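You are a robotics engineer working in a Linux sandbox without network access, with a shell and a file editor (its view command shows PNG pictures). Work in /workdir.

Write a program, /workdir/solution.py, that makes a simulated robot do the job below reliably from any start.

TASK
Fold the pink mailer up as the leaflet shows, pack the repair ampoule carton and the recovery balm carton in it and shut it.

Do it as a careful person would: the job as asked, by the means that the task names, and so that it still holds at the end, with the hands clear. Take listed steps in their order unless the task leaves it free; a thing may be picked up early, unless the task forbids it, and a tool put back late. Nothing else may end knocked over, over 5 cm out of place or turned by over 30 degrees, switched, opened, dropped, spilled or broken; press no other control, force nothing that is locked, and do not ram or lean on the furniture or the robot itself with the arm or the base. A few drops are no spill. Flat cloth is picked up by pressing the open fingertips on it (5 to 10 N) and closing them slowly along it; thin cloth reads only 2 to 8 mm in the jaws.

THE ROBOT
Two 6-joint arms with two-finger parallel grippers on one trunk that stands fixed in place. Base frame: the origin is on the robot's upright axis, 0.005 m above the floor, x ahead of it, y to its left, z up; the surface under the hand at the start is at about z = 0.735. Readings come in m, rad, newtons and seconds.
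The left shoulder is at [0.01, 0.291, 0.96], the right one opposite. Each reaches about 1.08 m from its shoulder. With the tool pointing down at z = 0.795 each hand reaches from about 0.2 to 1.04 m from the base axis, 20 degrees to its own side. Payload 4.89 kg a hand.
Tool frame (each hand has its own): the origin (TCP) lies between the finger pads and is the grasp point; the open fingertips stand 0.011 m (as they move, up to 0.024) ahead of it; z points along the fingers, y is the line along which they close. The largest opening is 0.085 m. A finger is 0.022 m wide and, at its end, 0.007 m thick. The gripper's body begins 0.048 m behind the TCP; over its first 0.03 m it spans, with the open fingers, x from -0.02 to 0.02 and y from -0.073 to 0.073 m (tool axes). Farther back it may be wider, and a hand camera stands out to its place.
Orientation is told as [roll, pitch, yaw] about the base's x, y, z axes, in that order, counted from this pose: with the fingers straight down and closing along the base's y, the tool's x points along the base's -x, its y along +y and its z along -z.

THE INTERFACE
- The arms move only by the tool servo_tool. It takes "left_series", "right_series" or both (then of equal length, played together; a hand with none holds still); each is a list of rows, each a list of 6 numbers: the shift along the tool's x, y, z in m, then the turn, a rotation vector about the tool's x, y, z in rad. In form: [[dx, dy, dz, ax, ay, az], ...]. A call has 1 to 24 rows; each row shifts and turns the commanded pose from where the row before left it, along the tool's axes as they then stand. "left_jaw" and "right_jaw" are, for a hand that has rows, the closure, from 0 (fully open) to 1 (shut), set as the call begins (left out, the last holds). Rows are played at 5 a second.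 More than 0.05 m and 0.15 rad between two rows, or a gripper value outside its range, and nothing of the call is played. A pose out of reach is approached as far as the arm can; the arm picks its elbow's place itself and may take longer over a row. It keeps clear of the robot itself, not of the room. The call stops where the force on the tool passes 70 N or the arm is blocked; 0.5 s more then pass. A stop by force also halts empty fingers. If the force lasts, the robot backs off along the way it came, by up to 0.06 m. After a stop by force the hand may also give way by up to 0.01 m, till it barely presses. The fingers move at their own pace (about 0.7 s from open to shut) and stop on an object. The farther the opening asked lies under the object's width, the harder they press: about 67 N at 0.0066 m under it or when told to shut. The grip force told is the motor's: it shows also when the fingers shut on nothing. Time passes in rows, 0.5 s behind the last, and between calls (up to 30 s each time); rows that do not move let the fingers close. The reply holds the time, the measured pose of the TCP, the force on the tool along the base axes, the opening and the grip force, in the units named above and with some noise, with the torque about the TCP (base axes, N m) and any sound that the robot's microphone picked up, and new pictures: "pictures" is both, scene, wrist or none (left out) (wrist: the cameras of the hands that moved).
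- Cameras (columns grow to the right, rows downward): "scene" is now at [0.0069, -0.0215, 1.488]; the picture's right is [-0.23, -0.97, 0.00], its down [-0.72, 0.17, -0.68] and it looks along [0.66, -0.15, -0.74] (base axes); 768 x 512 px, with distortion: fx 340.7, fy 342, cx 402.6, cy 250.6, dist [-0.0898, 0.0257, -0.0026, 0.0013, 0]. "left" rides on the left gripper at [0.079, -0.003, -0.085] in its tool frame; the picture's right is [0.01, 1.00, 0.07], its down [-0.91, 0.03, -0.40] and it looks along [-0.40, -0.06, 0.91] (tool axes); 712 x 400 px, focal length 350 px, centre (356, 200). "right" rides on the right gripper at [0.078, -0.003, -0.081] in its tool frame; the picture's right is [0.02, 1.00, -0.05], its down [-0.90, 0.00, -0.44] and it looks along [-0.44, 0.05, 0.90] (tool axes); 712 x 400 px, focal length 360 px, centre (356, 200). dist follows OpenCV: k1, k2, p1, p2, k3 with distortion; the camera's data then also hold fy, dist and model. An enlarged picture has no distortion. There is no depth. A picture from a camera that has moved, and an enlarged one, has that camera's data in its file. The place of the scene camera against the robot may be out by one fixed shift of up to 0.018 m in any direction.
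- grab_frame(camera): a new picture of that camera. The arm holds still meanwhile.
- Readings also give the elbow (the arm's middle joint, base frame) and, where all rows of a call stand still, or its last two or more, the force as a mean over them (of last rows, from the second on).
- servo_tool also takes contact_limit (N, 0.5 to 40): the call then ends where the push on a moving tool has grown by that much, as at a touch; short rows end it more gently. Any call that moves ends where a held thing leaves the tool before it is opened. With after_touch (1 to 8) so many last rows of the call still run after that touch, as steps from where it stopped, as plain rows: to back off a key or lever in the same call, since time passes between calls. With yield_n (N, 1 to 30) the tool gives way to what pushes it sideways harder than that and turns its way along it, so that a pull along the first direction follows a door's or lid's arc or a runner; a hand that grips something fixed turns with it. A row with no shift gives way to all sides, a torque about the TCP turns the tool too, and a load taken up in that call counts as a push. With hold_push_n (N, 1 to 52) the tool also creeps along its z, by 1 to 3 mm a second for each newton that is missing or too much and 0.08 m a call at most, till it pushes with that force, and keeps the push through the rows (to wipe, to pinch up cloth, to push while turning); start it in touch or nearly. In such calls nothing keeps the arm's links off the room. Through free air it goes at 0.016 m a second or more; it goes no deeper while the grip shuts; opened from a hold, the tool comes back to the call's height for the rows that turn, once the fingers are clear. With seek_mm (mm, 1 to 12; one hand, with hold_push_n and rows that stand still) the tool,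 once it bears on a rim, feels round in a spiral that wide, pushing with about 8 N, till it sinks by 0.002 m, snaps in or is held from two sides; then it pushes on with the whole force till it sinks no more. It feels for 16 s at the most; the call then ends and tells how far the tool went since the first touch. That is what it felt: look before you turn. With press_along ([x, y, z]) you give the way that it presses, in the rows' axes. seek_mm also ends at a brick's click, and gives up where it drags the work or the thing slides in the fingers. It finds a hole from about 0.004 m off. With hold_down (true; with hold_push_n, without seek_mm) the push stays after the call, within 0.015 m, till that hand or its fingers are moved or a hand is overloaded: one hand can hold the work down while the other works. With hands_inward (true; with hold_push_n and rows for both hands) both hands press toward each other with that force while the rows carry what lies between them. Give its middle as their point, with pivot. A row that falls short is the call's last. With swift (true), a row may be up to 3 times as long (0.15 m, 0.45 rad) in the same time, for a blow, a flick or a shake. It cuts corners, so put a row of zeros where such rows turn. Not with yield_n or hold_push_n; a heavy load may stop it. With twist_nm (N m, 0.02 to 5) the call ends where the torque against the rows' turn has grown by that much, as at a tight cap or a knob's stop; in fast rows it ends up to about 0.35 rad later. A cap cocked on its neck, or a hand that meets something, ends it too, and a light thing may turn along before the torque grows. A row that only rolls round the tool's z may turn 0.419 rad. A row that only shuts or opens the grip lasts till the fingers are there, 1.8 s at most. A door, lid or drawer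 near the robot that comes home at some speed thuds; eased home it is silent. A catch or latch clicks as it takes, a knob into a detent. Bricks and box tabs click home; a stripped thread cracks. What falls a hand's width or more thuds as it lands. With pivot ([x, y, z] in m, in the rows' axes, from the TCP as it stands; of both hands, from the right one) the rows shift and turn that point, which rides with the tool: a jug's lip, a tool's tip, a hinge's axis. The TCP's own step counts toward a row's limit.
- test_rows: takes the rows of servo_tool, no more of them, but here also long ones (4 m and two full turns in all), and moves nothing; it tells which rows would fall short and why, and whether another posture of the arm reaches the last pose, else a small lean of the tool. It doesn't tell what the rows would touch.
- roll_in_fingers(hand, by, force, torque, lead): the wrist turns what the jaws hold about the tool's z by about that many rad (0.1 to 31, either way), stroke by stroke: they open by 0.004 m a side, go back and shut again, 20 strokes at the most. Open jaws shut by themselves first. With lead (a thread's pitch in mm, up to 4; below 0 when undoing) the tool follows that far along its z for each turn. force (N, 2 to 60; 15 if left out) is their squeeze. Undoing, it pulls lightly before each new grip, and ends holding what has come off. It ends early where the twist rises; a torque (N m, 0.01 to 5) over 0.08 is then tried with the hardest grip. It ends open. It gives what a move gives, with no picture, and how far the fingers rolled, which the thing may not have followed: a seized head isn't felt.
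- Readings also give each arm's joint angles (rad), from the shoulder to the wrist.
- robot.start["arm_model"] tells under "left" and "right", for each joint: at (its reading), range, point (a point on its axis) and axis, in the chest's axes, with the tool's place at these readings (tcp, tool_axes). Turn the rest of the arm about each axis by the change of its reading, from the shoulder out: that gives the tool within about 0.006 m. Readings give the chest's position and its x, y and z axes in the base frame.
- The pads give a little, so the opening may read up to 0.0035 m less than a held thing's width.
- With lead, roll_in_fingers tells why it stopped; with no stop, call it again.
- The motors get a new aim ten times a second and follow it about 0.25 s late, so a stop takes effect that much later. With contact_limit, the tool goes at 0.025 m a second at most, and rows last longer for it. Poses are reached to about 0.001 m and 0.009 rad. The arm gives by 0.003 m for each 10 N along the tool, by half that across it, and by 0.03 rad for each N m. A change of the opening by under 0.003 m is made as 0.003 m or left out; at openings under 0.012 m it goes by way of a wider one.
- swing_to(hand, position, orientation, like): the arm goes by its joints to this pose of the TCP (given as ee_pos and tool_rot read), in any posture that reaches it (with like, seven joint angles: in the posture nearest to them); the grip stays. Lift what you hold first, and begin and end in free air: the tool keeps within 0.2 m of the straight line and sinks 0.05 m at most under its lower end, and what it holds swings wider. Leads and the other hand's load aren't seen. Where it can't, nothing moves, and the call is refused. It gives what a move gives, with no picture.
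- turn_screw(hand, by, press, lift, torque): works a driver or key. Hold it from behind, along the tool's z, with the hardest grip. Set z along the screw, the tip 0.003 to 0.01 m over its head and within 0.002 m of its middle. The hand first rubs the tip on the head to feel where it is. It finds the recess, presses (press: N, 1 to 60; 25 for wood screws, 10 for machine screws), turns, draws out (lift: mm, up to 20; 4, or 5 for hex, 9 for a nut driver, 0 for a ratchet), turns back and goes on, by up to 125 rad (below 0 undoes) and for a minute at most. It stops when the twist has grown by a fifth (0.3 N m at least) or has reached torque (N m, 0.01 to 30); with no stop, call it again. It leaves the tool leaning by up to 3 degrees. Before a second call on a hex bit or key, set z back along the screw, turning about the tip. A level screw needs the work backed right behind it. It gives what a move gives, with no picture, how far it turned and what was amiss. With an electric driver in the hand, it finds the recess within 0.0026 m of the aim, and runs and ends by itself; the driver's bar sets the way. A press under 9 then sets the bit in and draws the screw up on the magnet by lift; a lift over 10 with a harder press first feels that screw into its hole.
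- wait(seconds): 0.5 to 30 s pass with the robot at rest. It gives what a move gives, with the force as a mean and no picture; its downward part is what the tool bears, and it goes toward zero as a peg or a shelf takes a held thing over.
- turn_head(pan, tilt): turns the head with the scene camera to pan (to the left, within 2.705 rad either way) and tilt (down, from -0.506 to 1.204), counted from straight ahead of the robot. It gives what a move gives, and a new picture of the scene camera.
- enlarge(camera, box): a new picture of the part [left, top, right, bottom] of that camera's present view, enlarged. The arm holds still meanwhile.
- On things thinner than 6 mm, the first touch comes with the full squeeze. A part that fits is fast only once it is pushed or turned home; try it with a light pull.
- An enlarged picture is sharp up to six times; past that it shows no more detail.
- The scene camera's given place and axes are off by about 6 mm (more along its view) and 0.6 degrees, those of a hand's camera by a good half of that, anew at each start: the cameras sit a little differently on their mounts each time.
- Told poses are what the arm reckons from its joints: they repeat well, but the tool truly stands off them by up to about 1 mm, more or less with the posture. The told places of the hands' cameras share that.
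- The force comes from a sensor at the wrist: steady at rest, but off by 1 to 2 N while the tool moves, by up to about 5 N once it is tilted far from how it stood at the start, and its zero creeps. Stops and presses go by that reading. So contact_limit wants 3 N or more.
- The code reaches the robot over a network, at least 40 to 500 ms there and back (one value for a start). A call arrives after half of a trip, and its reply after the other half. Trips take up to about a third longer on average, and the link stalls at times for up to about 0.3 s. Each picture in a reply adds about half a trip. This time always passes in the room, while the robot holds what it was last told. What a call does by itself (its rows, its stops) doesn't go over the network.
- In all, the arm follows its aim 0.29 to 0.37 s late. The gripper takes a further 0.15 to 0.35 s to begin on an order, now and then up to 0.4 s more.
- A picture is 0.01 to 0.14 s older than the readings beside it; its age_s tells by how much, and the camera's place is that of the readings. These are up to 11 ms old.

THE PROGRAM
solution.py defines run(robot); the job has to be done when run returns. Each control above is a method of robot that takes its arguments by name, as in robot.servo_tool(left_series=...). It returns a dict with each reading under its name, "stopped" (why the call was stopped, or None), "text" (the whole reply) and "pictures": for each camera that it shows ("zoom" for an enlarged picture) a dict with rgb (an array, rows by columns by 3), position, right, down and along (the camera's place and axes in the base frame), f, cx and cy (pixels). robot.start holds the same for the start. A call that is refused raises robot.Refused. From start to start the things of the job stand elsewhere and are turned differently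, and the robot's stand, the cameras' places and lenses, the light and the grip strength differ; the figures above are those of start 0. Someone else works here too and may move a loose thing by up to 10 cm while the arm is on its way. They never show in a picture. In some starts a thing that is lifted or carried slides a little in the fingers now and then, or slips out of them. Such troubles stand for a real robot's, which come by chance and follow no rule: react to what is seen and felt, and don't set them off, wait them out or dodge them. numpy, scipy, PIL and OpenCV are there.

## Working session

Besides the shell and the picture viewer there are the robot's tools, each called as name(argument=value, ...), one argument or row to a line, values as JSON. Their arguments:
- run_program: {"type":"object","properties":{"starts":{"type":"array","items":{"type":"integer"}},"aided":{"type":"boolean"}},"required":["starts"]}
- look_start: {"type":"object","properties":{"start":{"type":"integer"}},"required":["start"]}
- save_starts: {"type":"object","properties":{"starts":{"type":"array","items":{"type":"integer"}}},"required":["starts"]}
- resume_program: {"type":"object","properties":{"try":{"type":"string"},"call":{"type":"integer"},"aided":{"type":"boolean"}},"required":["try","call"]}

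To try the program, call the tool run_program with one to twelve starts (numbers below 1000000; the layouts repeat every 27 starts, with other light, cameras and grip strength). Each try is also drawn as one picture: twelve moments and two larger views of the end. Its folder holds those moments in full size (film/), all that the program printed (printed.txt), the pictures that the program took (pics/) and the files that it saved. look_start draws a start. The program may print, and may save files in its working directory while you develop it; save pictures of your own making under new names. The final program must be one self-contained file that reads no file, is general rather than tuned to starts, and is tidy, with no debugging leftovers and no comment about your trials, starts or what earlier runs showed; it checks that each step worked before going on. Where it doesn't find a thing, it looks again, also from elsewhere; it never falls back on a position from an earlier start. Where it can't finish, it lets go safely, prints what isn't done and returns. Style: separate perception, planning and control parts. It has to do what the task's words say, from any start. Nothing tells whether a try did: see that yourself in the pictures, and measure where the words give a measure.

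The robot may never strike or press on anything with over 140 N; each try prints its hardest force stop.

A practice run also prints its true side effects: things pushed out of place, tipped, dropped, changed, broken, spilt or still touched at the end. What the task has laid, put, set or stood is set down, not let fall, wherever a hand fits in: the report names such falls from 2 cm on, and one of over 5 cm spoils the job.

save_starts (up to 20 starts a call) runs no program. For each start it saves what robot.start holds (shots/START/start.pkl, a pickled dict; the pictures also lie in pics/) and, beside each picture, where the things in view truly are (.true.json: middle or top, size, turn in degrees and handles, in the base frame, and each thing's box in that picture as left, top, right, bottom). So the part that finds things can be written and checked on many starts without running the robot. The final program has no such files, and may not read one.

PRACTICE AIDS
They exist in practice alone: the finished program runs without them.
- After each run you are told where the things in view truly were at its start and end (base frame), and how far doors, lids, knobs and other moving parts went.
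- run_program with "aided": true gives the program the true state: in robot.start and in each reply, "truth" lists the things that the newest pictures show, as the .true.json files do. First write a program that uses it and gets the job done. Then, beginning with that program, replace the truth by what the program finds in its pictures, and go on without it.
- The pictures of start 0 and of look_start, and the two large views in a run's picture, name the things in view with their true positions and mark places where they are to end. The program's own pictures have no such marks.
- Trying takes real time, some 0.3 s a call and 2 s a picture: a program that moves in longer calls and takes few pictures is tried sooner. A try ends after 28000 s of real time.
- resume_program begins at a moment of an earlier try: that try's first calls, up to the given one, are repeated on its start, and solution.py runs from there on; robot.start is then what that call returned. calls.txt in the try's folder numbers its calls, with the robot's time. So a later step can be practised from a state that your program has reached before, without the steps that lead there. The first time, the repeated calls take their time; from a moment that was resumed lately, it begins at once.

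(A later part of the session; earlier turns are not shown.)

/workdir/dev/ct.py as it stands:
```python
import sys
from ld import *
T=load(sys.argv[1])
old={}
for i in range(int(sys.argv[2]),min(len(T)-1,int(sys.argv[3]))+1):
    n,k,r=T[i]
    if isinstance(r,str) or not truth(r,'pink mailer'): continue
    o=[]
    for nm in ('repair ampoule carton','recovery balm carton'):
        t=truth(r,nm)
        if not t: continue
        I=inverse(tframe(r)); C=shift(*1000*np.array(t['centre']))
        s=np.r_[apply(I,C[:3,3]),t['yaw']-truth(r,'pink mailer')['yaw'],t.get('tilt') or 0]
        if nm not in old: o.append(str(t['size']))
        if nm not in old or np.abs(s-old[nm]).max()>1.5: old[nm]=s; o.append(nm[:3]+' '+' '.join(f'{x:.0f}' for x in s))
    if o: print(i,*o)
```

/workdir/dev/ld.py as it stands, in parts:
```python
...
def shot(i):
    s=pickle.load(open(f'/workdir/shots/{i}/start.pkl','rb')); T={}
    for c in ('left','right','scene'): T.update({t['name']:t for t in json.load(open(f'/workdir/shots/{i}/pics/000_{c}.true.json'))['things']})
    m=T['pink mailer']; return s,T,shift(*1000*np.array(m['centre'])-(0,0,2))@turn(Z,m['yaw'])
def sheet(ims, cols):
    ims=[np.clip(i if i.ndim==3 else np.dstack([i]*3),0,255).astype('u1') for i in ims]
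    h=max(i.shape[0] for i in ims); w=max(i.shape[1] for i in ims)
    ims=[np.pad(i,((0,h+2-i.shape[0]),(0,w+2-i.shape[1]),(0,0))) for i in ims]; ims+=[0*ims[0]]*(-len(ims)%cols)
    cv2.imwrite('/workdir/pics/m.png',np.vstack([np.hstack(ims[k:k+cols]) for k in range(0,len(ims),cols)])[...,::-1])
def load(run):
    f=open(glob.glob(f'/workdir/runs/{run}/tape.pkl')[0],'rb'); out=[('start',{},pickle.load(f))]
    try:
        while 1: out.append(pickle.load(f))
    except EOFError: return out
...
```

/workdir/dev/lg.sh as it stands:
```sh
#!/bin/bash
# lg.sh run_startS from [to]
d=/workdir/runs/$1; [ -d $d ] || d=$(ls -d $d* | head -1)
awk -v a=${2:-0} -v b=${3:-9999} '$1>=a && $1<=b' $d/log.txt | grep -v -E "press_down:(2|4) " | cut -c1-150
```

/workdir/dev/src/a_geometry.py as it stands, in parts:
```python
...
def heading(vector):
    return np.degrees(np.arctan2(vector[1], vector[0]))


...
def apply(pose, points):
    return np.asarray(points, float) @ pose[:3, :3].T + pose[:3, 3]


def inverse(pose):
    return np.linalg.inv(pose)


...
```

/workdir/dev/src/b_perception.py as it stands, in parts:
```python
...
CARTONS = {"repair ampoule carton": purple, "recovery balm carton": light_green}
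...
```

```bash
cd /workdir/dev && cat src/e_job.py
```

```text
SIDE_WALL = ("outer", "top", "inner")


class Job:
    """The leaflet's steps. Each checks its result and raises Failure if it has to be done again."""

    def __init__(self, robot):
        self.arms = Arms(robot)
        self.eyes = Eyes(robot)
        self.frame = None       # of the mailer
        self.edge = None        # of the table
        self.swivel = 0         # by which the mailer is to be turned once it is held
        self.folds = {}         # the creases' angles, as last seen or as expected
        self.holder = None      # the hand that has the front wall
        self.way_back = {}      # for a hand with a carton, the path that puts it back
        self.berths = {}        # the side of the box in which each packed carton lies

    def steps(self):
        yield "find the mailer", self.survey
        yield "raise the back wall", self.raise_back_wall
        yield "raise the front wall", self.raise_front_wall
        for side in (RIGHT, LEFT):
            yield f"fold in the {HAND[side]} ears", partial(self.fold_ears, side)
        for side in SIDES:
            yield f"raise the {HAND[side]} outer wall", partial(self.raise_outer_wall, side)
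        for side in SIDES:
            yield f"lock the {HAND[side]} inner wall", partial(self.lock_inner_wall, side)
        for name in CARTONS:
            yield f"pack the {name}", partial(self.pack, name)
        yield "fold the tuck flap", self.fold_tuck
        for side in SIDES:
            yield f"fold the lid's {HAND[side]} wing", partial(self.fold_wing, side)
        yield "shut the lid", self.shut_lid

    # --- Moves and looks that all steps share

    def go(self, paths, jaws=None, **options):
        placed = {side: self.frame @ for_hand(side, np.array(path)) for side, path in paths.items()}
        return self.arms.move(placed, jaws, **options)

    def park(self, *sides):
        paths = {}
        for side in sides or SIDES:
            raised = for_hand(side, inverse(self.frame) @ self.arms.aim[side])
            raised[2, 3] = max(raised[2, 3], 140)
            paths[side] = [raised, PARKED]
        self.go(paths)

    def look(self, *creases):
        """Find the mailer again, and how far these creases are folded."""
        for margin in (50, 200):
            corners = apply(self.frame, np.vstack(faces(self.folds)))
            view = self.eyes.zoom(np.vstack([corners + margin * way for way in (U, -U, V, -V)]))
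            fit = find_mailer(view, self.frame, self.folds, creases)
            if fit:
                self.frame, self.folds = fit.frame, fit.folds
                return
        raise Failure("the mailer is not to be seen as expected")

    def expect(self, crease, least):
        if self.folds.get(crease, 0) < least:
            raise Failure(f"the {crease} crease stands at {self.folds.get(crease, 0):.0f} degrees")

    def is_locked(self, *sides):
        return any(self.folds.get(HAND[side] + " outer", 0) >= 75 for side in sides)

    def pinch(self, side, name):
        self.arms.set_jaws({side: SHUT})
        if not 1.5 < self.arms.opening(side) < 6:
            raise Failure(f"the fingers missed the {name}")

    def hold(self, side):
        """Have this hand hold the front wall upright, taking it over from the other if need be."""
        if self.holder == side and self.arms.opening(side) > 1.5:
            return
        if self.holder and self.arms.opening(self.holder) < 1.5:
            raise Failure("the front wall slipped from the fingers")
        angle = 90 if self.holder or self.is_locked(*SIDES) else min(self.folds.get("front", 0), FRONT_WALL_REST)
        near = on_front_wall(angle, 100)
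        self.go({side: [shift(z=np.interp(angle, (0, 90), (90, 40))) @ near, near]}, {side: WALL_GAP})
        self.go({side: on_front_wall(angle)}, step=15)
        self.pinch(side, "front wall")
        self.let_go()
        self.holder = side
        if angle < 89:
            self.go({side: arc(on_front_wall, angle, 90)})
        self.folds["front"] = 90

    def let_go(self):
        side, self.holder = self.holder, None
        if side:
            self.arms.set_jaws({side: WALL_GAP})
            self.park(side)

    def carry(self, frame):
        """Slide the held mailer to another place."""
        self.arms.move({self.holder: frame @ inverse(self.frame) @ self.arms.aim[self.holder]}, step=10)
        self.frame = frame

    def withdraw(self):
        """Put back what is carried, let go of the mailer and take the hands away."""
        if self.holder and not self.is_locked(*SIDES):
            self.folds["front"] = FRONT_WALL_REST
        way_back, self.way_back, self.holder = self.way_back, {}, None
        for side, path in way_back.items():
            if self.arms.squeeze(side) > 5:
                self.arms.move({side: path[:-1]}, step=25)
                self.arms.move({side: path[-1]}, step=5, contact_limit=4)
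        self.arms.set_jaws({side: min(OPEN, self.arms.opening(side) + 16) for side in SIDES})
        if self.frame is not None:
            self.park()

    # --- Finding things

    def survey(self):
        """Find the blank, feel the table's height, and line up all three cameras on the blank."""
        for pan in (None, 0.0, 0.5, -0.5):
            if pan is not None:
                self.eyes.turn_head(pan, 0.8)
            self.frame = find_blank(self.eyes.grab("scene"))
            if self.frame is not None:
                break
        else:
            raise Failure("no pink blank is in sight")

        self.go(both([on_side_flap(120), on_side_flap(30)]), both(SHUT))
        for side in SIDES:
            if self.go({side: on_side_flap(-30)}, step=5, contact_limit=4):
                raise Failure("the table was not felt under the blank")
        self.frame[2, 3] = np.mean([apply(self.arms.pose(side), HEEL)[2] for side in SIDES]) - 2 * SKIN - 0.5
        self.arms.lift(SIDES, 80)

        views, facing = [], shift(*self.frame[:3, 3]) @ turn(Z, -90)
        for pose in (OVERVIEW, SIDE_VIEW, PARKED):
            self.arms.move({side: facing @ for_hand(side, pose) for side in SIDES}, both(OPEN))
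            if pose is not PARKED:
                views += [self.eyes.grab(camera) for camera in HAND.values()]
        views.append(self.eyes.zoom(apply(self.frame, np.vstack(faces({})))))
        fit = fit_outline(views, self.frame, {}, calibrate=True)
        if fit.misfit > 0.8:
            raise Failure("the cameras disagree about the blank")
        self.frame, self.eyes.mounts = fit.frame, fit.mounts
        self.edge = find_table_edge(views[2:4], self.frame)
        if self.edge is None:
            raise Failure("the table's front edge is not in sight")

    def spot_carton(self, name, views):
        """The carton as the nearest of these cameras sees it, or None."""
        sights = [(view, find_carton(view, self.frame @ shift(y=100), CARTONS[name])) for view in views]
        sights = [(np.linalg.norm(eye_in(view, carton.frame)), carton) for view, carton in sights if carton]
        return min(sights, key=lambda sight: sight[0])[1] if sights else None

    def hand_views(self):
        return [self.eyes.grab(camera) for camera in HAND.values()]

    # --- Walls

    def slide_to_edge(self):
        views = self.hand_views()
        cartons = [self.spot_carton(name, views) for name in CARTONS]
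        goal, self.swivel = work_place(self.edge, [carton.frame[:3, 3] for carton in cartons if carton])
        for _ in range(4):
            way = inverse(self.frame) @ goal
            (along, across), yaw = way[:2, 3], heading(way[:, 0])
            if abs(along) < 15 and abs(across) < 4 and abs(yaw) < 1.5:
                return
            self.go(both([on_side_flap(80), on_side_flap(20), on_side_flap(7)]), both(SHUT))
            self.arms.press_down(SIDES, 8)
            lag = 1 + 4 / np.linalg.norm([along, across, 2 * yaw])
            drags = [self.frame @ shift(part * along, part * across) @ turn(Z, part * yaw) @ inverse(self.frame)
                     for part in sweep(0, lag, 0.15)]
            self.arms.move({side: np.array(drags) @ self.arms.aim[side] for side in SIDES}, step=10)
            self.arms.lift(SIDES, 30, step=15)
            self.frame = goal
            self.park()
            self.look()
        raise Failure("the blank does not stay at the table's edge")

    def raise_back_wall(self):
        """Tip the blank over the table's edge, reach under its lid and fold it up from there."""
        if self.folds.get("back", 0) < 45:
            self.slide_to_edge()
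            lifter = self.nearer_hand()
            presser = -lifter
            beside = shift(67) @ under_tuck(7)
            self.go({presser: [on_overhang(110), on_overhang(30)],
                     lifter: [shift(z=90) @ beside, shift(z=30) @ beside]}, both(SHUT))
            self.go({presser: [on_overhang(6), on_overhang(-10)], lifter: beside}, step=5)
            self.go({lifter: under_tuck(7)}, step=14)
            self.go({presser: on_overhang(5)}, step=3)
            self.go({presser: [on_overhang(30), on_floor(30)]})
            self.go({presser: on_floor(7)}, step=8)
            self.arms.press_down([presser], 28)
            self.frame = self.frame @ shift(y=-3)
            self.go({lifter: arc(under_tuck, 7, 138, 66, 138, 66, 138, 60)})
            self.go({lifter: [shift(72) @ under_tuck(60), shift(190) @ under_tuck(60)],
                     presser: [on_floor(15), shift(0, -30) @ on_floor(40)]})
            self.folds["back"] = 65
            self.park()
            self.look("back")
        self.expect("back", 45)

    def nearer_hand(self):
        return min(SIDES, key=lambda side: stretch(side, self.frame @ for_hand(side, under_tuck(7))))

    def raise_front_wall(self):
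        """Push the overhanging wall up from below, then take hold of it and fold it past upright."""
        presser = self.nearer_hand()
        lifter = -presser
        if self.folds.get("front", 0) < 35:
            start = 8 if self.folds.get("front", 0) > 20 else -24
            below = under_front_wall(start)
            if start < 0 and apply(inverse(self.edge), self.frame[:3, 3])[1] > EDGE_DISTANCE + 8:
                self.slide_to_edge()
            self.go({presser: [shift(100, 0, 0) @ on_floor_from_side(110), on_floor_from_side(30)]}, {presser: SHUT})
            self.go({presser: on_floor_from_side(7)}, step=8)
            self.arms.press_down([presser], 38)
            self.go({lifter: [shift(0, -28, 100) @ below, shift(0, -28) @ below, below]}, {lifter: SHUT})
            self.go({lifter: [*arc(under_front_wall, start, 105, 40), shift(0, -50, 10) @ under_front_wall(40)]})
            self.go({presser: [on_floor_from_side(30), shift(100) @ on_floor_from_side(110)]})
            self.folds["front"] = 50
            self.park()
            self.look("front")
            self.expect("front", 35)
        self.hold(lifter)
        self.go({lifter: arc(on_front_wall, 90, 120, 90)})
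        self.carry(self.frame @ shift(y=12) @ turn(Z, self.swivel))
        self.swivel = 0
        self.look("front")
        self.expect("front", 70)

    def fold_ears(self, side):
        self.hold(-side)
        for ear in (partial(behind_ear, BACK, self.folds["back"]), partial(behind_ear, FRONT, 90)):
            self.go({side: [shift(40, 0, 70) @ ear(-25, 75), shift(z=35) @ ear(-25, 75), ear(-35)]}, {side: SHUT})
            self.go({side: [*arc(ear, -35, *[164, 165, 75] * 3, step=13), shift(70, 0, 15) @ ear(75)]})
        ears = [f"{HAND[side]} {end} ear" for end in ("front", "back")]
        self.folds.update(dict.fromkeys(ears, 82))
        self.park(side)
        self.look("back", *ears)
        for name in ears:
            self.expect(name, 40)

    def raise_outer_wall(self, side):
        """Tilt the mailer until the side flap leaves the table, shovel under it and lift it."""
        holder, name = -side, HAND[side] + " outer"
        self.hold(holder)
        held = for_hand(holder, inverse(self.frame) @ self.arms.aim[holder])
        foot, tilt = (92, 8.5) if self.folds.get(HAND[holder] + " outer", 0) > 20 else (222, 6)

        def tilted(angle):
            return turn(V, angle, (foot, 0, 0)) @ held

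        def leaning(angle):
            return turn(U, angle, (0, -HALF_DEPTH, SKIN)) @ held

        self.go({side: [scoop(250, 110), scoop(245, 40)]}, {side: OPEN})
        self.go({holder: arc(tilted, 0, tilt, step=1.5), side: scoop(235, 10)})
        self.go({side: scoop(203, 10)}, step=12)
        self.go({holder: arc(tilted, tilt, 0, step=1.5) + arc(leaning, 0, 25)})
        self.go({side: arc(under_side_flap, 5, 100)})
        self.go({side: [*arc(under_side_flap, 100, 30, step=10), shift(110) @ under_side_flap(30)]})
        self.go({holder: arc(leaning, 25, 0)})
        self.folds[name] = 40
        self.park(side)
        self.look(name, "back")
        self.expect(name, 12)

    def lock_inner_wall(self, side):
        """Roll the inner wall over the ears and press its tabs into the floor's slots."""
        other = -side
        ears = partial(on_ears, self.folds[HAND[other] + " back ear"])
        if self.is_locked(other):
            self.hold(other)
        else:
            self.hold(side)
            back = np.clip(self.folds["back"], 35, 80)
            self.go({other: [ears(back, 150), ears(back, 74)]}, {other: EARS_GAP})
            self.go({other: [ears(back), *arc(ears, back, 90), shift(z=-3) @ ears(90)]}, step=3)
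            self.let_go()

        lifting = partial(under_side_flap, radius=107, blade=UPPER_NAIL)
        self.go({side: [shift(45, 0, 100) @ lifting(7), shift(40) @ lifting(7), lifting(7), *arc(lifting, 7, 85, 62)]},
                {side: SHUT})
        self.arms.set_jaws({side: ROLL_GAP})
        self.go({side: [*arc(over_wall_top, -10, 110, step=10), shift(10) @ astride_side_wall(ROLL_GAP, 26, 0)]}, step=7)
        self.arms.clicks = 0
        for gap, height, lean in PINCHES:
            self.go({side: astride_side_wall(gap, height, lean)}, {side: gap}, step=2, rest=1)
        for _ in range(8):
            if self.arms.clicks >= 2 or self.arms.force(side)[2] > 54:
                break
            self.arms.lift([side], -6, step=2, rest=1)
        self.go({side: astride_side_wall(gap, 16, 0)}, step=6)
        self.arms.set_jaws({side: 26})
        self.go({side: on_wall_top(85)})
        if self.arms.clicks:
            self.arms.set_jaws({side: SHUT})
            self.go({side: [on_wall_top(height) for height in (68, 58, 57, 75)]}, step=5)
        if not self.holder:
            self.go({other: shift(0, -10, 60) @ ears(90)}, step=10)
        self.let_go()
        self.folds.update({f"{HAND[side]} {name}": 90 if self.arms.clicks else 50 for name in SIDE_WALL})
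        if self.arms.clicks:
            self.folds.update({name: 89 for name in ("front", "back", HAND[side] + " front ear", HAND[side] + " back ear")})
        self.park()
        self.look(HAND[side] + " outer")
        self.expect(HAND[side] + " outer", 75)

    # --- Cartons

    def seek_carton(self, name):
        for lookout in LOOKOUTS:
            self.go(both(lookout), both(OPEN))
            carton = self.spot_carton(name, self.hand_views())
            if carton:
                return carton
        raise Failure(f"the {name} is not in sight")

    def is_packed(self, name):
        view = self.eyes.zoom(apply(self.frame, np.vstack(faces(self.folds))))
        return shows_inside(view, self.frame, CARTONS[name])

    def pick_up(self, name):
        carton = self.seek_carton(name)
        side = RIGHT if apply(inverse(self.frame), carton.frame[:3, 3])[0] > 0 else LEFT
        self.park(-side)
        for _ in range(4):
            self.arms.move({side: carton.frame @ CARTON_VIEW}, {side: OPEN})
            view = self.eyes.grab(HAND[side])
            before, carton = carton, find_carton(view, carton.frame, CARTONS[name], NEARBY)
            if not carton:
                raise Failure(f"the {name} is no longer where it was")
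            if coincide(carton, before, 10):
                carton = measure_across(view, carton, CARTONS[name])
                grip = carton.frame @ carton_grip(carton)
                self.arms.move({side: shift(z=24) @ grip}, {side: carton.width + 24}, step=30)
                if coincide(carton, find_carton(self.eyes.grab(HAND[side]), carton.frame, CARTONS[name], NEARBY), 6):
                    break
        else:
            raise Failure(f"the {name} does not stay under the hand")
        if not self.arms.move({side: grip}, step=5, contact_limit=6):
            raise Failure(f"the fingers did not get round the {name}")
        if not self.arms.grip_gently(side, carton.width):
            raise Failure(f"the fingers closed beside the {name}")
        return side, carton

    def pack(self, name):
        """Lay the carton in crosswise, lining the box up by a light push on its lid."""
        if name in self.berths and self.is_packed(name):
            return
        hand, carton = self.pick_up(name)
        taken = [side for other, side in self.berths.items() if other != name]
        side = self.berths[name] = -taken[0] if taken else hand
        grip = carton_grip(carton)

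        def over_berth(push, height):
            return self.frame @ berth(side, carton, push, height) @ grip

        beside = [self.frame @ shift(hand * 230, -25, height) @ grip for height in (12, 85)]
        route = [carton.frame @ grip, shift(z=12) @ carton.frame @ grip, *beside, over_berth(-25, 85), over_berth(-8, 74)]
        self.way_back = {hand: route[::-1]}
        self.arms.move({hand: route}, step=30, carrying=True)
        self.arms.move({hand: [over_berth(4, 72), over_berth(2.5, 72)]}, step=5, carrying=True)
        self.arms.move({hand: over_berth(2.5, 1)}, step=5, carrying=True, contact_limit=4)
        if self.arms.pose(hand)[2, 3] > over_berth(0, 18)[2, 3]:
            raise Failure(f"the {name} did not go down to the box's floor")
        self.way_back = {}
        self.arms.set_jaws({hand: self.arms.opening(hand) + 6})
        self.arms.move({hand: [over_berth(2.5, 25), over_berth(0, 80)]}, step=20)
        self.park()
        self.look()
        if not self.is_packed(name):
            raise Failure(f"the {name} is not to be seen in the box")

    # --- Lid

    def fold_tuck(self):
        """One hand keeps the lid upright while the other folds its tuck flap."""
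        side = self.nearer_hand()
        self.go({side: on_lid_side(85), -side: [shift(150, -20) @ on_tuck(-25), shift(110) @ on_tuck(-25)]},
                {side: WALL_GAP, -side: SHUT})
        self.go({side: on_lid_side()}, step=15)
        self.pinch(side, "lid")
        self.go({-side: [on_tuck(-25), *arc(on_tuck, -25, 105, 106, 35, step=12), shift(200, 0, 10) @ on_tuck(35)]})
        self.arms.set_jaws({side: WALL_GAP})
        self.go({side: on_lid_side(85)})
        self.folds["tuck"] = TUCK_REST
        self.park()
        self.look("tuck")
        self.expect("tuck", 30)

    def fold_wing(self, side):
        """Fold the wing flat onto the lid twice, so that it springs back no farther than square."""
        name, start = HAND[side] + " wing", behind_wing(-25)
        self.hold(-side)
        self.go({side: [shift(90, -40, 30) @ start, shift(70) @ start, start]}, {side: WING_GAP})
        for angle in (-25, 60):
            self.go({side: arc(behind_wing, angle, 140, step=12)})
            self.go({side: astride_lid(30)}, {side: 30}, step=8)
            self.go({side: astride_lid(WING_PINCH)}, {side: WING_PINCH}, step=5, rest=3)
            self.arms.set_jaws({side: WING_GAP})
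            self.go({side: arc(behind_wing, 135, 60, step=13)})
        self.go({side: shift(90, 0, 30) @ behind_wing(60)})
        self.folds[name] = 95
        self.park(side)
        self.look(name)
        self.expect(name, 65)

    def lead_tuck_in(self, side, lid):
        """Take the lid and its tuck flap between the fingers and turn them down as one."""
        self.go({side: over_tuck(lid, 0)}, step=7)
        self.go({side: astride_tuck(lid, lid)}, {side: TUCK_PINCH})
        self.go({side: [astride_tuck(angle, angle) for angle in sweep(lid, 66, 3)]})
        self.go({side: arc(partial(astride_tuck, 66), 66, 0, step=5)})

    def press_lid(self, force):
        """Whether the lid goes all the way down under that force, with the other hand backing the box."""
        side, lid = self.nearer_hand(), self.folds["lid"]
        above = over_tuck(lid, 60) if lid < TUCKED else astride_tuck(50)
        self.folds = with_lid_at(self.folds, 90)
        self.go({side: [shift(150, 0, 30) @ above, shift(z=20) @ above, above],
                 -side: [shift(130, 0, 60) @ behind_box(15), shift(70) @ behind_box(15), behind_box(12)]},
                {side: TUCK_GAP, -side: SHUT})
        self.go({-side: behind_box(0)}, step=4)
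        if lid < TUCKED:
            self.lead_tuck_in(side, lid)
        self.go({side: astride_tuck(66)}, {side: TUCK_PINCH}, step=7, rest=1)
        if self.go({side: arc(astride_tuck, 66, 111, step=3)}, contact_limit=force):
            raise Failure("the fingers missed the lid")
        short = self.arms.pose(side)[2, 3] - (self.frame @ astride_tuck(90))[2, 3]
        self.arms.lift([side], 30, step=2)
        self.go({-side: [behind_box(15), shift(70) @ behind_box(15)]})
        self.park()
        self.look()
        return short < 4

    def settle_cartons(self):
        """Tip the box back between two fingers, so that the cartons slide out from under the tuck flap."""
        self.go(both([shift(z=80) @ beside_box(25), beside_box(12)]), both(SHUT))
        self.go(both([beside_box(-3.5), *arc(partial(beside_box, -3.5), 0, 32, 0), beside_box(8)]), step=4)
        self.park()
        self.look()

    def look_at_lid(self):
        side = self.nearer_hand()
        self.go({side: LID_VIEW}, {side: OPEN})
        overlay = Overlay(self.eyes.grab(HAND[side]), self.frame)
        self.folds = overlay.best_lid(self.frame, self.folds)
        self.park(side)
        if overlay.agreement(self.frame, self.folds) < 0.8:
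            raise Failure("the box is not to be seen from the side")

    def shut_lid(self):
        if self.holder:
            self.carry(clear_of_edge(self.frame, self.edge))
            self.let_go()
            self.look()
        self.look_at_lid()
        if not self.press_lid(10):
            self.settle_cartons()
            self.look_at_lid()
            self.press_lid(30)
        self.look_at_lid()
        self.expect("lid", 84)


def run(robot):
    job = Job(robot)
    steps = list(job.steps())
    for index, (name, step) in enumerate(steps):
        for attempt in range(4):
            try:
                if attempt and index:
                    job.look("front", "back")
                step()
                break
            except (Failure, robot.Refused) as trouble:
                print(f"Trouble trying to {name}: {trouble}")
                with suppress(Failure, robot.Refused):
                    job.withdraw()
        else:
            print("Not done: " + "; ".join(name for name, _ in steps[index:]))
            return
    print("The mailer is folded, packed and shut.")
```

```bash
cd /workdir/dev && ./lg.sh 057_start1 250 300; echo; ./lg.sh 057_start2 262 297; echo; ./lg.sh 057_start5 250 272
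```

```text
250 park:6 r1,0,-1 w70  @0,-2,1 y-0.1 
251 LOOK lid:-4 rwing:95 tuck:57  @-1,0,1 y0.5
252 carry:2 l1,1,4 w3  @-1,0,1 y0.7 
253 let_go:3 l0,1,3 w30  @-1,0,1 y0.7 
254 park:6 l0,0,1 w30  @-1,0,1 y0.1 
255 LOOK   @-1,0,1 y0.0
256 look_at_lid:2 l0,1,4 w85  @0,0,1 y0.3 
258 park:6 l1,0,1 w85  @-1,0,1 y0.0 
258 LOOK LID 0 true None
259 press_lid:5 l1,0,3 w42 r2,0,0 w0  @0,0,1 y0.3 
260 press_lid:8 r2,0,0 w0  @0,0,1 y0.3 
261 lead_tuck_in:2 l0,0,10 w45  @-2,4,1 y-3.3 
262 lead_tuck_in:3 l1,1,11 w38 TF=42 @-6,1,1 y-8.4 
263 lead_tuck_in:4 l1,4,6 w33 BW=91 L=65 TF=30 @9,-2,1 y-7.8 
264 lead_tuck_in:5 l1,0,5 w34 TF=-44 @12,1,1 y-11.6 
265 press_lid:11 l1,0,5 w34  @12,1,1 y-11.6 
266 press_lid:12 l0,0,5 w34 L=89 TF=-66 @13,4,1 y-11.0 !STOP row 11 (left hand): the force on the tool changed by as muc
267 press_lid:15 l1,0,4 w33 L=72 TF=-40 @13,5,1 y-9.3 
268 press_lid:16 r2,-1,-1 w0  @13,5,1 y-9.0 
269 park:6 l1,0,1 w33 r1,0,0 w0 L=49 TF=-14 @-88,-39,1 y-25.1 
271 LOOK lid:91 tuck:89  @1,-1,1 y0.2
272 look_at_lid:2 r2,0,0 w85  @1,-1,1 y0.3 
274 park:6 r1,0,0 w85  @1,-1,1 y0.3 
274 LOOK LID 48 true 49.3
274 TROUBLE the lid crease stands at 48 degrees
275 withdraw:9 l1,0,1 w49 r1,0,0 w85  @1,-1,1 y0.3 
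276 park:6 l1,0,1 w49 r1,0,-1 w85  @1,-1,1 y0.3 
277 LOOK back:91 tuck:84 front:107  @0,-1,1 y0.4
278 look_at_lid:2 r2,0,0 w85  @1,0,1 y0.8 
280 park:6 r1,0,0 w85  @0,-1,1 y0.4 
280 LOOK LID 48 true None
281 press_lid:5 l0,-2,3 w0 r1,-2,0 w42  @1,-1,1 y0.4 
282 press_lid:8 l0,-1,3 w0  @1,-1,1 y0.4 
283 lead_tuck_in:2 r2,-5,2 w42 L=58 TF=-28 @0,3,1 y1.3 
284 lead_tuck_in:3 r2,-5,3 w34  @0,2,1 y1.0 
285 lead_tuck_in:4 r2,-5,2 w34 L=77 @-1,3,1 y1.4 
286 lead_tuck_in:5 r1,0,0 w35 L=64 TF=-42 @-2,4,1 y5.1 
287 press_lid:11 r1,0,1 w35  @-2,4,1 y5.1 
288 press_lid:12 r1,-1,2 w35 L=89 TF=-64 @-5,7,1 y7.7 !STOP row 11 (right hand): the force on the tool changed by as mu
289 press_lid:15 r1,0,1 w35 L=71 TF=-41 @-5,6,1 y7.4 
290 press_lid:16 l0,-2,3 w0  @-5,6,1 y7.0 
291 park:6 l1,-1,1 w0 r0,0,1 w34 L=52 TF=-17 @42,-21,1 y15.5 
292 LOOK tuck:89  @-1,0,1 y0.7
293 look_at_lid:2 l0,0,4 w85  @0,0,1 y0.6 
295 park:6 l1,0,1 w85  @0,0,1 y0.6 
295 LOOK LID 44 true None
295 TROUBLE the lid crease stands at 44 degrees

262 let_go:3 l1,0,0 w30  @0,-2,-1 y0.2 
263 park:6 l0,1,0 w30  @0,-1,-1 y0.1 
264 LOOK   @0,-1,-1 y0.6
265 look_at_lid:2 r1,-4,-1 w85  @0,-1,-1 y0.4 
267 park:6 r-1,-1,0 w85  @0,-1,-1 y0.6 
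267 LOOK LID 0 true None
268 press_lid:5 l1,0,-1 w0 r0,-1,-1 w42  @0,-1,-1 y0.4 
269 press_lid:8 l1,-1,0 w0  @0,-1,-1 y0.4 
270 lead_tuck_in:2 r-1,0,17 w42 TF=103 @0,-5,6 y0.3 t6 
271 lead_tuck_in:3 r-3,-2,9 w34 L=2 TF=108 @0,-5,1 y0.2 t2 
272 lead_tuck_in:4 r-2,-4,2 w33 L=6 TF=66 @0,-1,-1 y-0.8 
273 lead_tuck_in:5 r0,-2,-1 w33  @3,-4,8 y2.4 t9 
274 press_lid:11 r0,-2,-1 w33  @3,-4,8 y2.4 t9 
275 press_lid:12 r0,-1,0 w33  @3,-5,-1 y2.5 
275 TROUBLE the fingers missed the lid
276 withdraw:9 l1,-1,-1 w16 r0,-1,0 w49  @3,-5,-1 y2.5 
277 park:6 l0,1,0 w16 r-1,-1,0 w49  @3,7,-1 y16.6 
278 LOOK back:91 lwing:86 lid:5 front:83  @1,0,-1 y1.3
279 look_at_lid:2 l1,0,0 w85 TF=52 @1,0,-1 y1.3 
281 park:6 l0,1,0 w85  @1,0,-1 y1.3 
281 LOOK LID 2 true None
282 press_lid:5 l0,1,1 w42 r0,-2,-3 w0  @1,0,-1 y1.6 
283 press_lid:8 r0,-2,-3 w0  @1,-1,-1 y1.0 
284 lead_tuck_in:2 l0,0,3 w42 TF=106 @1,-1,0 y1.0 
285 lead_tuck_in:3 l-1,-1,3 w34 TF=110 @1,-2,0 y1.3 
286 lead_tuck_in:4 l0,0,4 w34 L=65 TF=107 @1,2,-1 y-0.7 
287 lead_tuck_in:5 l0,0,1 w34  @3,-3,-1 y-1.5 
288 press_lid:11 l1,1,0 w34  @3,-3,-1 y-1.5 
289 press_lid:12 l0,1,2 w34 L=91 TF=88 @4,-4,-1 y-1.3 !STOP row 12 (left hand): the force on the tool changed by as muc
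290 press_lid:15 l0,1,0 w34  @4,-4,-1 y-1.3 
291 press_lid:16 r-1,-2,-3 w0  @4,-4,-1 y-1.3 
292 park:6 l0,1,0 w34 r-1,0,-1 w0  @4,-4,-1 y-1.7 
293 LOOK lid:92 tuck:85  @0,-1,-1 y-0.1
294 look_at_lid:2 l1,-1,0 w85  @0,-1,-1 y0.4 
296 park:6 l0,1,0 w85  @0,-1,-1 y-0.1 
296 LOOK LID 88 true None

250 let_go:3 l-2,-2,-5 w30  @-1,0,-1 y-0.5 
251 park:6 l0,-1,-2 w30  @-1,1,-1 y-1.0 
252 LOOK   @-1,0,-1 y-0.3
253 look_at_lid:2 l-1,-2,-5 w85  @-2,0,-1 y-0.2 
255 park:6 l-1,-1,-2 w85  @-1,0,-1 y-0.3 
255 LOOK LID 0 true None
256 press_lid:5 l-1,-1,-3 w42 r-1,0,3 w0  @-1,0,-1 y-0.5 
257 press_lid:8 r-1,0,2 w0  @-1,0,-1 y-0.5 
258 lead_tuck_in:2 l-1,0,13 w43 L=-3 TF=101 @-1,-3,4 y-1.0 t5 
259 lead_tuck_in:3 l-1,-2,2 w34  @-2,-3,0 y-0.8 !STOP row 1 (left hand): the held thing left the tool; the comman
260 lead_tuck_in:3 l-1,-2,4 w36 r-1,1,3 w0 L=0 TF=114 @-3,0,-1 y-0.4 
261 lead_tuck_in:4 l-1,-2,-4 w34 L=7 TF=68 @-3,1,-1 y0.4 
262 lead_tuck_in:5 l-1,-2,-3 w34 L=4 @-14,11,4 y-13.2 t5 
263 press_lid:11 l-1,-2,-3 w34  @-14,11,4 y-13.3 t5 
264 press_lid:12 l-1,-1,-3 w34 TF=63 @-13,14,-1 y-13.5 
264 TROUBLE the fingers missed the lid
265 withdraw:9 l-1,-1,-3 w50 r-1,0,3 w16  @-14,14,-1 y-14.1 
266 park:6 l-1,-1,-1 w50 r-1,0,1 w16  @-14,15,-1 y-14.3 
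267 LOOK back:9 lid:5 tuck:54 front:91  @-1,-1,-1 y0.8
268 look_at_lid:2 r0,1,2 w85 L=7 TF=54 @-1,0,-1 y0.5 
270 park:6 r-1,0,0 w85  @-1,-1,-1 y0.8 
270 TROUBLE the box is not to be seen from the side
```

```bash
cd /workdir/dev && cat dv2.py tape.py; cat rp.py
```

```text
# ---- dev logging (truth is only printed, never used)
np.set_printoptions(suppress=True, linewidth=200, precision=1)
import inspect as _ins, time as _time
_SHORT = lambda n: ''.join(w[0] for w in n.split()[2:]).upper() if n.split()[-1] != 'wing' else n.split()[2][0].upper()+'Wg'
class _Spy:
    def __init__(s, robot):
        s.r = robot; s.start = robot.start; s.Refused = robot.Refused; s.old = {}; s.note(robot.start); s.f = open('log.txt', 'w'); s.job = None
    def note(s, r): s.seen = {t['name']: t for t in r.get('truth') or []}
    def log(s, *a): print(s.r.count, *a, file=s.f, flush=True)
    def true_frame(s):
        d = s.seen; t = d['pink mailer']; c = np.array(t['centre'])*1000; M = shift(*c)@turn(Z, t['yaw'])
        L = {'front wall': (0,-54), 'back wall': (0,54), 'left outer wall': (-90.7,0), 'right outer wall': (90.7,0)}
        for k, g in (('left', -1), ('right', 1)):
            if abs(d.get(f'pink mailer {k} outer wall', {}).get('now', 9)) < 1: L[k+' wall top'] = (g*153.7, 0); L[k+' inner wall'] = (g*160.7, 0)
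        A = [(0,0)]; B = [c[:2]]
        for n, p in L.items():
            if 'pink mailer '+n in d: A.append(p); B.append(np.array(d['pink mailer '+n]['pivot'][:2])*1000)
        A = np.array(A)@[1,1j]; B = np.array(B)@[1,1j]
        if len(A) > 3:
            w = ((B-B.mean())*(A-A.mean()).conj()).sum(); w /= abs(w); o = B.mean()-w*A.mean()
            M = shift(o.real, o.imag, c[2]) @ turn(Z, np.degrees(np.angle(w)))
        return M
    def state(s):
        A = {_SHORT(n): t['now'] for n, t in sorted(s.seen.items()) if 'now' in t and 'mailer' in n}
        ch = {n: v for n, v in A.items() if abs(v-s.old.get(n, 0)) > 2.5}; s.old.update(ch); o = ' '.join(f"{n}={v:.0f}" for n, v in ch.items())
        if 'pink mailer' in s.seen and s.job and s.job.frame is not None:
            D = inverse(s.job.frame)@s.true_frame(); o += f" @{D[0,3]:.0f},{D[1,3]:.0f},{D[2,3]-2:.0f} y{heading(D[:,0]):.1f}".replace('-0,','0,').replace('-0 ','0 ')
            if s.seen['pink mailer']['tilt']: o += f" t{s.seen['pink mailer']['tilt']}"
        return o
    def __getattr__(s, name):
        def call(**kw):
            r = getattr(s.r, name)(**kw); s.note(r)
            if name == 'servo_tool':
                fr = next((f for f in _ins.stack(0)[1:] if f.function not in ('move','go','lift','set_jaws')))
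                odd = [l for l in r['text'].split('\n') if not l.startswith(('time_s','left_','right_','chest','head pan','stopped','stops so')) and 'joints allow' not in l]
                if r['stopped']: odd.insert(0, 'STOP ' + r['stopped'][11:70])
                odd = ' | '.join(odd).replace(', approached as far as the arm can','').replace(' (1 is at the shoulder)','')
                R = s.job.frame[:3,:3].T if s.job.frame is not None else np.eye(3)
                s.log(f'{fr.function[-12:]}:{fr.lineno-fr.frame.f_code.co_firstlineno}', *[f"{h[0]}{','.join(str(int(round(x))) for x in R@r[h+'_force'])} w{1000*r[h+'_width']:.0f}" for h in ('left','right') if h+'_series' in kw or np.linalg.norm(r[h+'_force']) > 6], s.state(), '!'+odd[:170] if odd else '')
                if 'reach' in odd: print(s.r.count, fr.function, odd[:150])
            return r
        return call
_look = Job.look
def _look2(self, *c):
    spy = self.arms.robot; before = spy.__dict__.get('lastfolds', {})
    try: _look(self, *c)
    finally: spy.log('LOOK', ' '.join(f"{k.replace('left ','l').replace('right ','r').replace(' ','')}:{v:.0f}" for k, v in self.folds.items() if k in c or abs(v-before.get(k,0)) > 3), spy.state()); spy.lastfolds = dict(self.folds)
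Job.look = _look2
_init = Job.__init__
def _init2(self, robot): _init(self, robot); robot.job = self
Job.__init__ = _init2
_withdraw = Job.withdraw
def _withdraw2(self):
    spy = self.arms.robot; spy.log('TROUBLE', _sys.exc_info()[1]); spy.troubles = spy.__dict__.get('troubles', 0)+1; print('at call', spy.r.count)
    if spy.troubles > MAX_TROUBLES: raise KeyboardInterrupt
    _withdraw(self)
Job.withdraw = _withdraw2
_run0 = run
def run(robot):
    with suppress(KeyboardInterrupt): _run0(_Spy(robot))
_fm = find_mailer
def find_mailer(view, frame, folds, creases):
    with open('looks.pkl', 'ab') as f: _pk.dump((dict(vars(view), rgb=view.rgb.astype('u1')), frame, dict(folds), creases), f)
    return _fm(view, frame, folds, creases)
_lal = Job.look_at_lid
def _lal2(self):
    _lal(self); self.arms.robot.log('LOOK LID', self.folds['lid'], 'true', self.arms.robot.seen.get('pink mailer lid', {}).get('now'))
Job.look_at_lid = _lal2

# ---- dev harness: record replies, replay the first N on a resumed try
import pickle as _pk, sys as _sys, io as _io
class Tape:
    def __init__(s, robot, src, n):
        s._r = robot; s.Refused = robot.Refused; s._old = []; s.count = 0; s._out = _sys.stdout
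        s._f = open('tape.pkl', 'wb'); s.start = robot.start
        if src:
            f = open(f'/workdir/runs/{src}/tape.pkl', 'rb'); s.start = _pk.load(f)
            s._old = [_pk.load(f) for _ in range(n)]; _sys.stdout = _io.StringIO()
        _pk.dump(dict(s.start), s._f)
    def __getattr__(s, name):
        def call(**kw):
            s.count += 1
            if s.count > STOP: raise KeyboardInterrupt
            if s._old:
                nm, k, r = s._old.pop(0)
                same = nm == name and k.keys() == kw.keys() and all(k[a] == kw[a] or (np.shape(k[a]) == np.shape(kw[a]) and not isinstance(k[a], str) and np.allclose(k[a], kw[a], atol=2e-5)) for a in k)
                if not same: print('REPLAY DIFFERS at', s.count, nm, name, file=s._out)
                if not s._old: _sys.stdout = s._out
            else:
                try: r = getattr(s._r, name)(**kw)
                except s.Refused as e: r = str(e)
            _pk.dump((name, kw, r), s._f); s._f.flush()
            if isinstance(r, str): raise s.Refused(r)
            return r
        return call
_run = run
def run(robot):
    _run(Tape(robot, *RESUME))

_move0 = Arms.move
def move(self, *a, **k):
    global MAX_ROWS
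    if self.robot.r.count >= RESUME[1]: MAX_ROWS = SLOW
    return _move0(self, *a, **k)
Arms.move = move
import glob
def rep(old,new,n=1):
    hits=[p for p in glob.glob('/workdir/dev/src/*.py') if old in open(p).read()]
    assert len(hits)==1 or (n==0 and hits),(len(hits),old)
    for p in hits:
        s=open(p).read(); assert n==0 or s.count(old)==n,(s.count(old),old); open(p,'w').write(s.replace(old,new))
```

```bash
cd /workdir/dev && cp -r src old/src_057 && ./lg.sh 057_start4 174 244; python3 ct.py 057_start4 174 244
```

```text
174 LOOK rfrontear:89 rbackear:89 router:87 rtop:90 rinner:90  @1,-1,0 y0.1
175 seek_carton:2 l0,-1,0 w85 r0,1,0 w85  @1,-1,0 y0.1 
178 park:6 r-1,1,0 w85  @1,-1,0 y0.1 
179 pick_up:5 l-1,-1,0 w85  @1,-1,0 y0.1 
181 pick_up:13 l0,0,0 w69  @1,-1,0 y0.1 
183 pick_up:5 l0,0,-1 w85  @1,-1,0 y0.1 
185 pick_up:13 l0,0,0 w69  @1,-1,0 y0.1 
187 pick_up:18 l0,0,0 w69  @1,-1,0 y0.1 
188 grip_gently:3 l0,0,0 w50  @1,-1,0 y0.1 
189 grip_gently:3 l0,0,0 w47  @1,-1,0 y0.1 
190 grip_gently:3 l0,-1,1 w45  @1,-1,0 y0.1 
191 pack:15 l0,0,-1 w45  @1,-1,0 y0.1 
192 pack:16 l0,-1,-1 w45  @1,2,0 y-0.4 
193 pack:17 l0,-1,-1 w45  @1,3,0 y-0.1 !STOP row 4 (left hand): the force on the tool changed by as much
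193 TROUBLE the repair ampoule carton did not go down to the box's floor
194 withdraw:7 l0,-1,-1 w45  @0,3,0 y0.1 
195 withdraw:8 l0,0,-1 w45  @0,3,0 y0.1 
196 withdraw:9 l0,-1,0 w61 r0,0,-1 w85  @0,3,0 y0.1 
197 park:6 l0,0,0 w61 r0,0,-1 w85  @0,3,0 y0.1 
198 LOOK back:86 front:86  @1,2,0 y0.6
200 seek_carton:2 l0,-1,0 w85 r0,0,-1 w85  @1,2,0 y0.6 
203 park:6 r0,0,-1 w85  @1,2,0 y0.6 
204 pick_up:5 l0,-1,0 w85  @1,2,0 y0.6 
206 pick_up:13 l0,0,0 w69  @1,2,0 y0.6 
208 pick_up:5 l0,0,0 w85  @1,2,0 y0.6 
210 pick_up:13 l0,0,0 w69  @1,2,0 y0.6 
212 pick_up:18 l0,0,0 w69  @1,2,0 y0.6 
213 grip_gently:3 l0,-1,0 w51  @1,2,0 y0.6 
214 grip_gently:3 l0,-1,0 w47  @1,2,0 y0.6 
215 grip_gently:3 l0,-1,0 w45  @1,2,0 y0.6 
216 pack:15 l0,-1,-1 w45  @1,1,0 y0.3 
217 pack:16 l0,-1,-1 w45  @0,2,0 y-0.3 
218 pack:17 l0,0,1 w45  @1,4,0 y-0.2 !STOP row 15 (left hand): the force on the tool changed by as muc
219 pack:21 l0,0,0 w51  @1,4,0 y-0.2 
220 pack:22 l0,0,-1 w51  @0,3,0 y-0.3 
221 park:6 l0,0,0 w51 r-1,0,-1 w85  @1,4,0 y-0.4 
222 LOOK   @1,2,0 y-0.2
224 seek_carton:2 l0,-1,0 w85 r0,1,-1 w85  @1,2,0 y-0.2 
227 park:6 l0,-1,0 w85  @1,2,0 y-0.2 
228 pick_up:5 r-1,0,1 w85  @1,2,0 y-0.2 
230 pick_up:13 r-1,0,1 w66  @1,2,0 y-0.2 
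232 pick_up:5 r-1,0,0 w85  @1,2,0 y-0.2 
234 pick_up:13 r-1,1,2 w65  @1,2,0 y-0.2 
236 pick_up:5 r-1,1,1 w85  @1,2,0 y-0.2 
238 pick_up:13 r-1,1,1 w66  @1,2,0 y-0.2 
240 pick_up:5 r0,1,0 w85  @1,2,0 y-0.2 
242 pick_up:13 r-1,1,1 w66  @1,2,0 y-0.2 
243 TROUBLE the recovery balm carton does not stay under the hand
174 [0.045, 0.089, 0.019] rep -357 81 10 2 0 [0.042, 0.099, 0.018] rec 342 99 10 35 0
191 rep -33 1 89 0 13
192 rep -32 9 87 0 13 rec 343 96 10 35 0
193 rep -31 8 79 0 13
194 rep -357 75 22 2 0
195 rep -357 75 10 2 0
216 rep -33 0 89 -1 13
217 rep -33 9 87 0 13 rec 341 100 10 36 0
218 rep -33 7 18 0 13
219 rep -34 7 13 1 0
```

```bash
cd /workdir/dev && cat ld.py ct.py mont.py; ls /workdir/runs/057_start4/pics | tail -30 | tr '\n' ' '
```

```text
import pickle, json, glob
exec(''.join(open(f).read() for f in sorted(glob.glob('/workdir/dev/src/*.py'))))
np.set_printoptions(suppress=True,precision=2,linewidth=200)
def shot(i):
    s=pickle.load(open(f'/workdir/shots/{i}/start.pkl','rb')); T={}
    for c in ('left','right','scene'): T.update({t['name']:t for t in json.load(open(f'/workdir/shots/{i}/pics/000_{c}.true.json'))['things']})
    m=T['pink mailer']; return s,T,shift(*1000*np.array(m['centre'])-(0,0,2))@turn(Z,m['yaw'])
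def sheet(ims, cols):
    ims=[np.clip(i if i.ndim==3 else np.dstack([i]*3),0,255).astype('u1') for i in ims]
    h=max(i.shape[0] for i in ims); w=max(i.shape[1] for i in ims)
    ims=[np.pad(i,((0,h+2-i.shape[0]),(0,w+2-i.shape[1]),(0,0))) for i in ims]; ims+=[0*ims[0]]*(-len(ims)%cols)
    cv2.imwrite('/workdir/pics/m.png',np.vstack([np.hstack(ims[k:k+cols]) for k in range(0,len(ims),cols)])[...,::-1])
def load(run):
    f=open(glob.glob(f'/workdir/runs/{run}/tape.pkl')[0],'rb'); out=[('start',{},pickle.load(f))]
    try:
        while 1: out.append(pickle.load(f))
    except EOFError: return out
def views(T):
    return [View(p, 'scene' if c=='zoom' else c) for n,k,r in T[1:] if not isinstance(r,str) for c,p in (r.get('pictures') or {}).items()]
def draw(v,F,folds):
    im=np.ascontiguousarray(v.rgb.astype('u1'))
    for f in faces(folds,eye_in(v,F)): cv2.polylines(im,[(v.project(apply(F,f))*16).astype('i4')],True,(0,90,255),1,cv2.LINE_AA,4)
    return im
def truth(r,n): return next((t for t in r.get('truth',[]) if t['name']==n),None)
def tframe(r): m=truth(r,'pink mailer'); return shift(*1000*np.array(m['centre'])-(0,0,2))@turn(Z,m['yaw'])
import sys
from ld import *
T=load(sys.argv[1])
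old={}
for i in range(int(sys.argv[2]),min(len(T)-1,int(sys.argv[3]))+1):
    n,k,r=T[i]
    if isinstance(r,str) or not truth(r,'pink mailer'): continue
    o=[]
    for nm in ('repair ampoule carton','recovery balm carton'):
        t=truth(r,nm)
        if not t: continue
        I=inverse(tframe(r)); C=shift(*1000*np.array(t['centre']))
        s=np.r_[apply(I,C[:3,3]),t['yaw']-truth(r,'pink mailer')['yaw'],t.get('tilt') or 0]
        if nm not in old: o.append(str(t['size']))
        if nm not in old or np.abs(s-old[nm]).max()>1.5: old[nm]=s; o.append(nm[:3]+' '+' '.join(f'{x:.0f}' for x in s))
    if o: print(i,*o)
import sys,glob
from PIL import Image, ImageDraw
# mont.py cols scale files...
cols=int(sys.argv[1]); sc=float(sys.argv[2]); fs=sys.argv[3:]
if not fs:
    run=sorted(glob.glob('/workdir/runs/*'))[-1]
    fs=[f for f in sorted(glob.glob(run+'/pics/*.png')) if '/000_' not in f]
ims=[Image.open(f) for f in fs]
w=int(max(i.size[0] for i in ims)*sc); h=int(max(i.size[1] for i in ims)*sc)
W=Image.new('RGB',(w*cols,h*((len(ims)+cols-1)//cols)))
for k,i in enumerate(ims):
    j=i.convert('RGB').resize((int(i.size[0]*sc),int(i.size[1]*sc)),Image.LANCZOS); D=ImageDraw.Draw(j); D.rectangle([0,0,70,12],fill='black'); D.text((2,0),fs[k].split('/')[-1][:-4],fill='yellow')
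    W.paste(j,((k%cols)*w,(k//cols)*h))
W.save('/workdir/pics/m.png'); print(W.size)
247_left.json 247_left.png 250_left.json 250_left.png 252_left.json 252_left.png 264_zoom.json 264_zoom.png 265_zoom.json 265_zoom.png 267_left.json 267_left.png 268_right.json 268_right.png 271_right.json 271_right.png 273_right.json 273_right.png 275_right.json 275_right.png 277_right.json 277_right.png 279_right.json 279_right.png 281_right.json 281_right.png 283_right.json 283_right.png 285_right.json 285_right.png 
```

```bash
cd /workdir/dev && cat > t.py <<'E'
from ld import *
T=load('057_start4')
ims=[]
for i in (180,182,184,186,229,231):
    n,k,r=T[i]; c=k['camera']; ims.append(r['pictures'][c]['rgb'])
sheet([cv2.resize(np.asarray(i,'u1'),None,fx=.8,fy=.8) for i in ims],2)
import os
for s in sorted(map(int,os.listdir('/workdir/shots'))):
    _,T,F=shot(s)
    print(s,[ (np.array(T[n]['size'])*1000, apply(inverse(F),np.array(T[n]['centre'])*1000).round(), round(T[n]['yaw']-heading(F[:,0]))) for n in CARTONS if n in T])
E
python3 t.py | sed 's/array//g'
```

```text
0 [(([48., 93., 18.]), ([-276.,   61.,   10.]), 16), (([41., 97., 19.]), ([398.,  18.,  10.]), 28)]
1 [(([49., 96., 19.]), ([-327.,  104.,   10.]), 17), (([ 42., 101.,  19.]), ([322.,  40.,  10.]), -11)]
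2 [(([43., 84., 18.]), ([-388.,   14.,   10.]), -1), (([38., 90., 19.]), ([299., 100.,  10.]), -7)]
3 [(([43., 84., 20.]), ([-198.,  246.,   10.]), -16), (([42., 99., 19.]), ([332., -99.,  10.]), -41)]
4 [(([45., 89., 19.]), ([-258.,  159.,   10.]), -29), (([42., 99., 18.]), ([ 351., -185.,   10.]), 4)]
5 [(([46., 89., 18.]), ([-272.,  149.,   10.]), -45), (([ 42., 100.,  19.]), ([ 299., -123.,   10.]), -53)]
6 [(([49., 95., 20.]), ([-327.,  142.,   11.]), -52), (([40., 94., 18.]), ([259., -62.,   9.]), -32)]
7 [(([47., 92., 19.]), ([-339.,  -61.,   10.]), 47), (([41., 96., 20.]), ([237., 151.,  10.]), -8)]
8 [(([46., 90., 20.]), ([-291.,   31.,   10.]), -2), (([39., 92., 18.]), ([416., 115.,  10.]), 6)]
9 [(([49., 96., 20.]), ([-334.,    7.,   11.]), 21), (([38., 90., 20.]), ([346., 107.,  11.]), 26)]
10 [(([46., 90., 20.]), ([-300.,  160.,   11.]), -36), (([41., 96., 18.]), ([374.,   4.,  10.]), -14)]
11 [(([44., 87., 19.]), ([-221.,  160.,   10.]), 8), (([38., 91., 18.]), ([ 320., -119.,   10.]), -41)]
```

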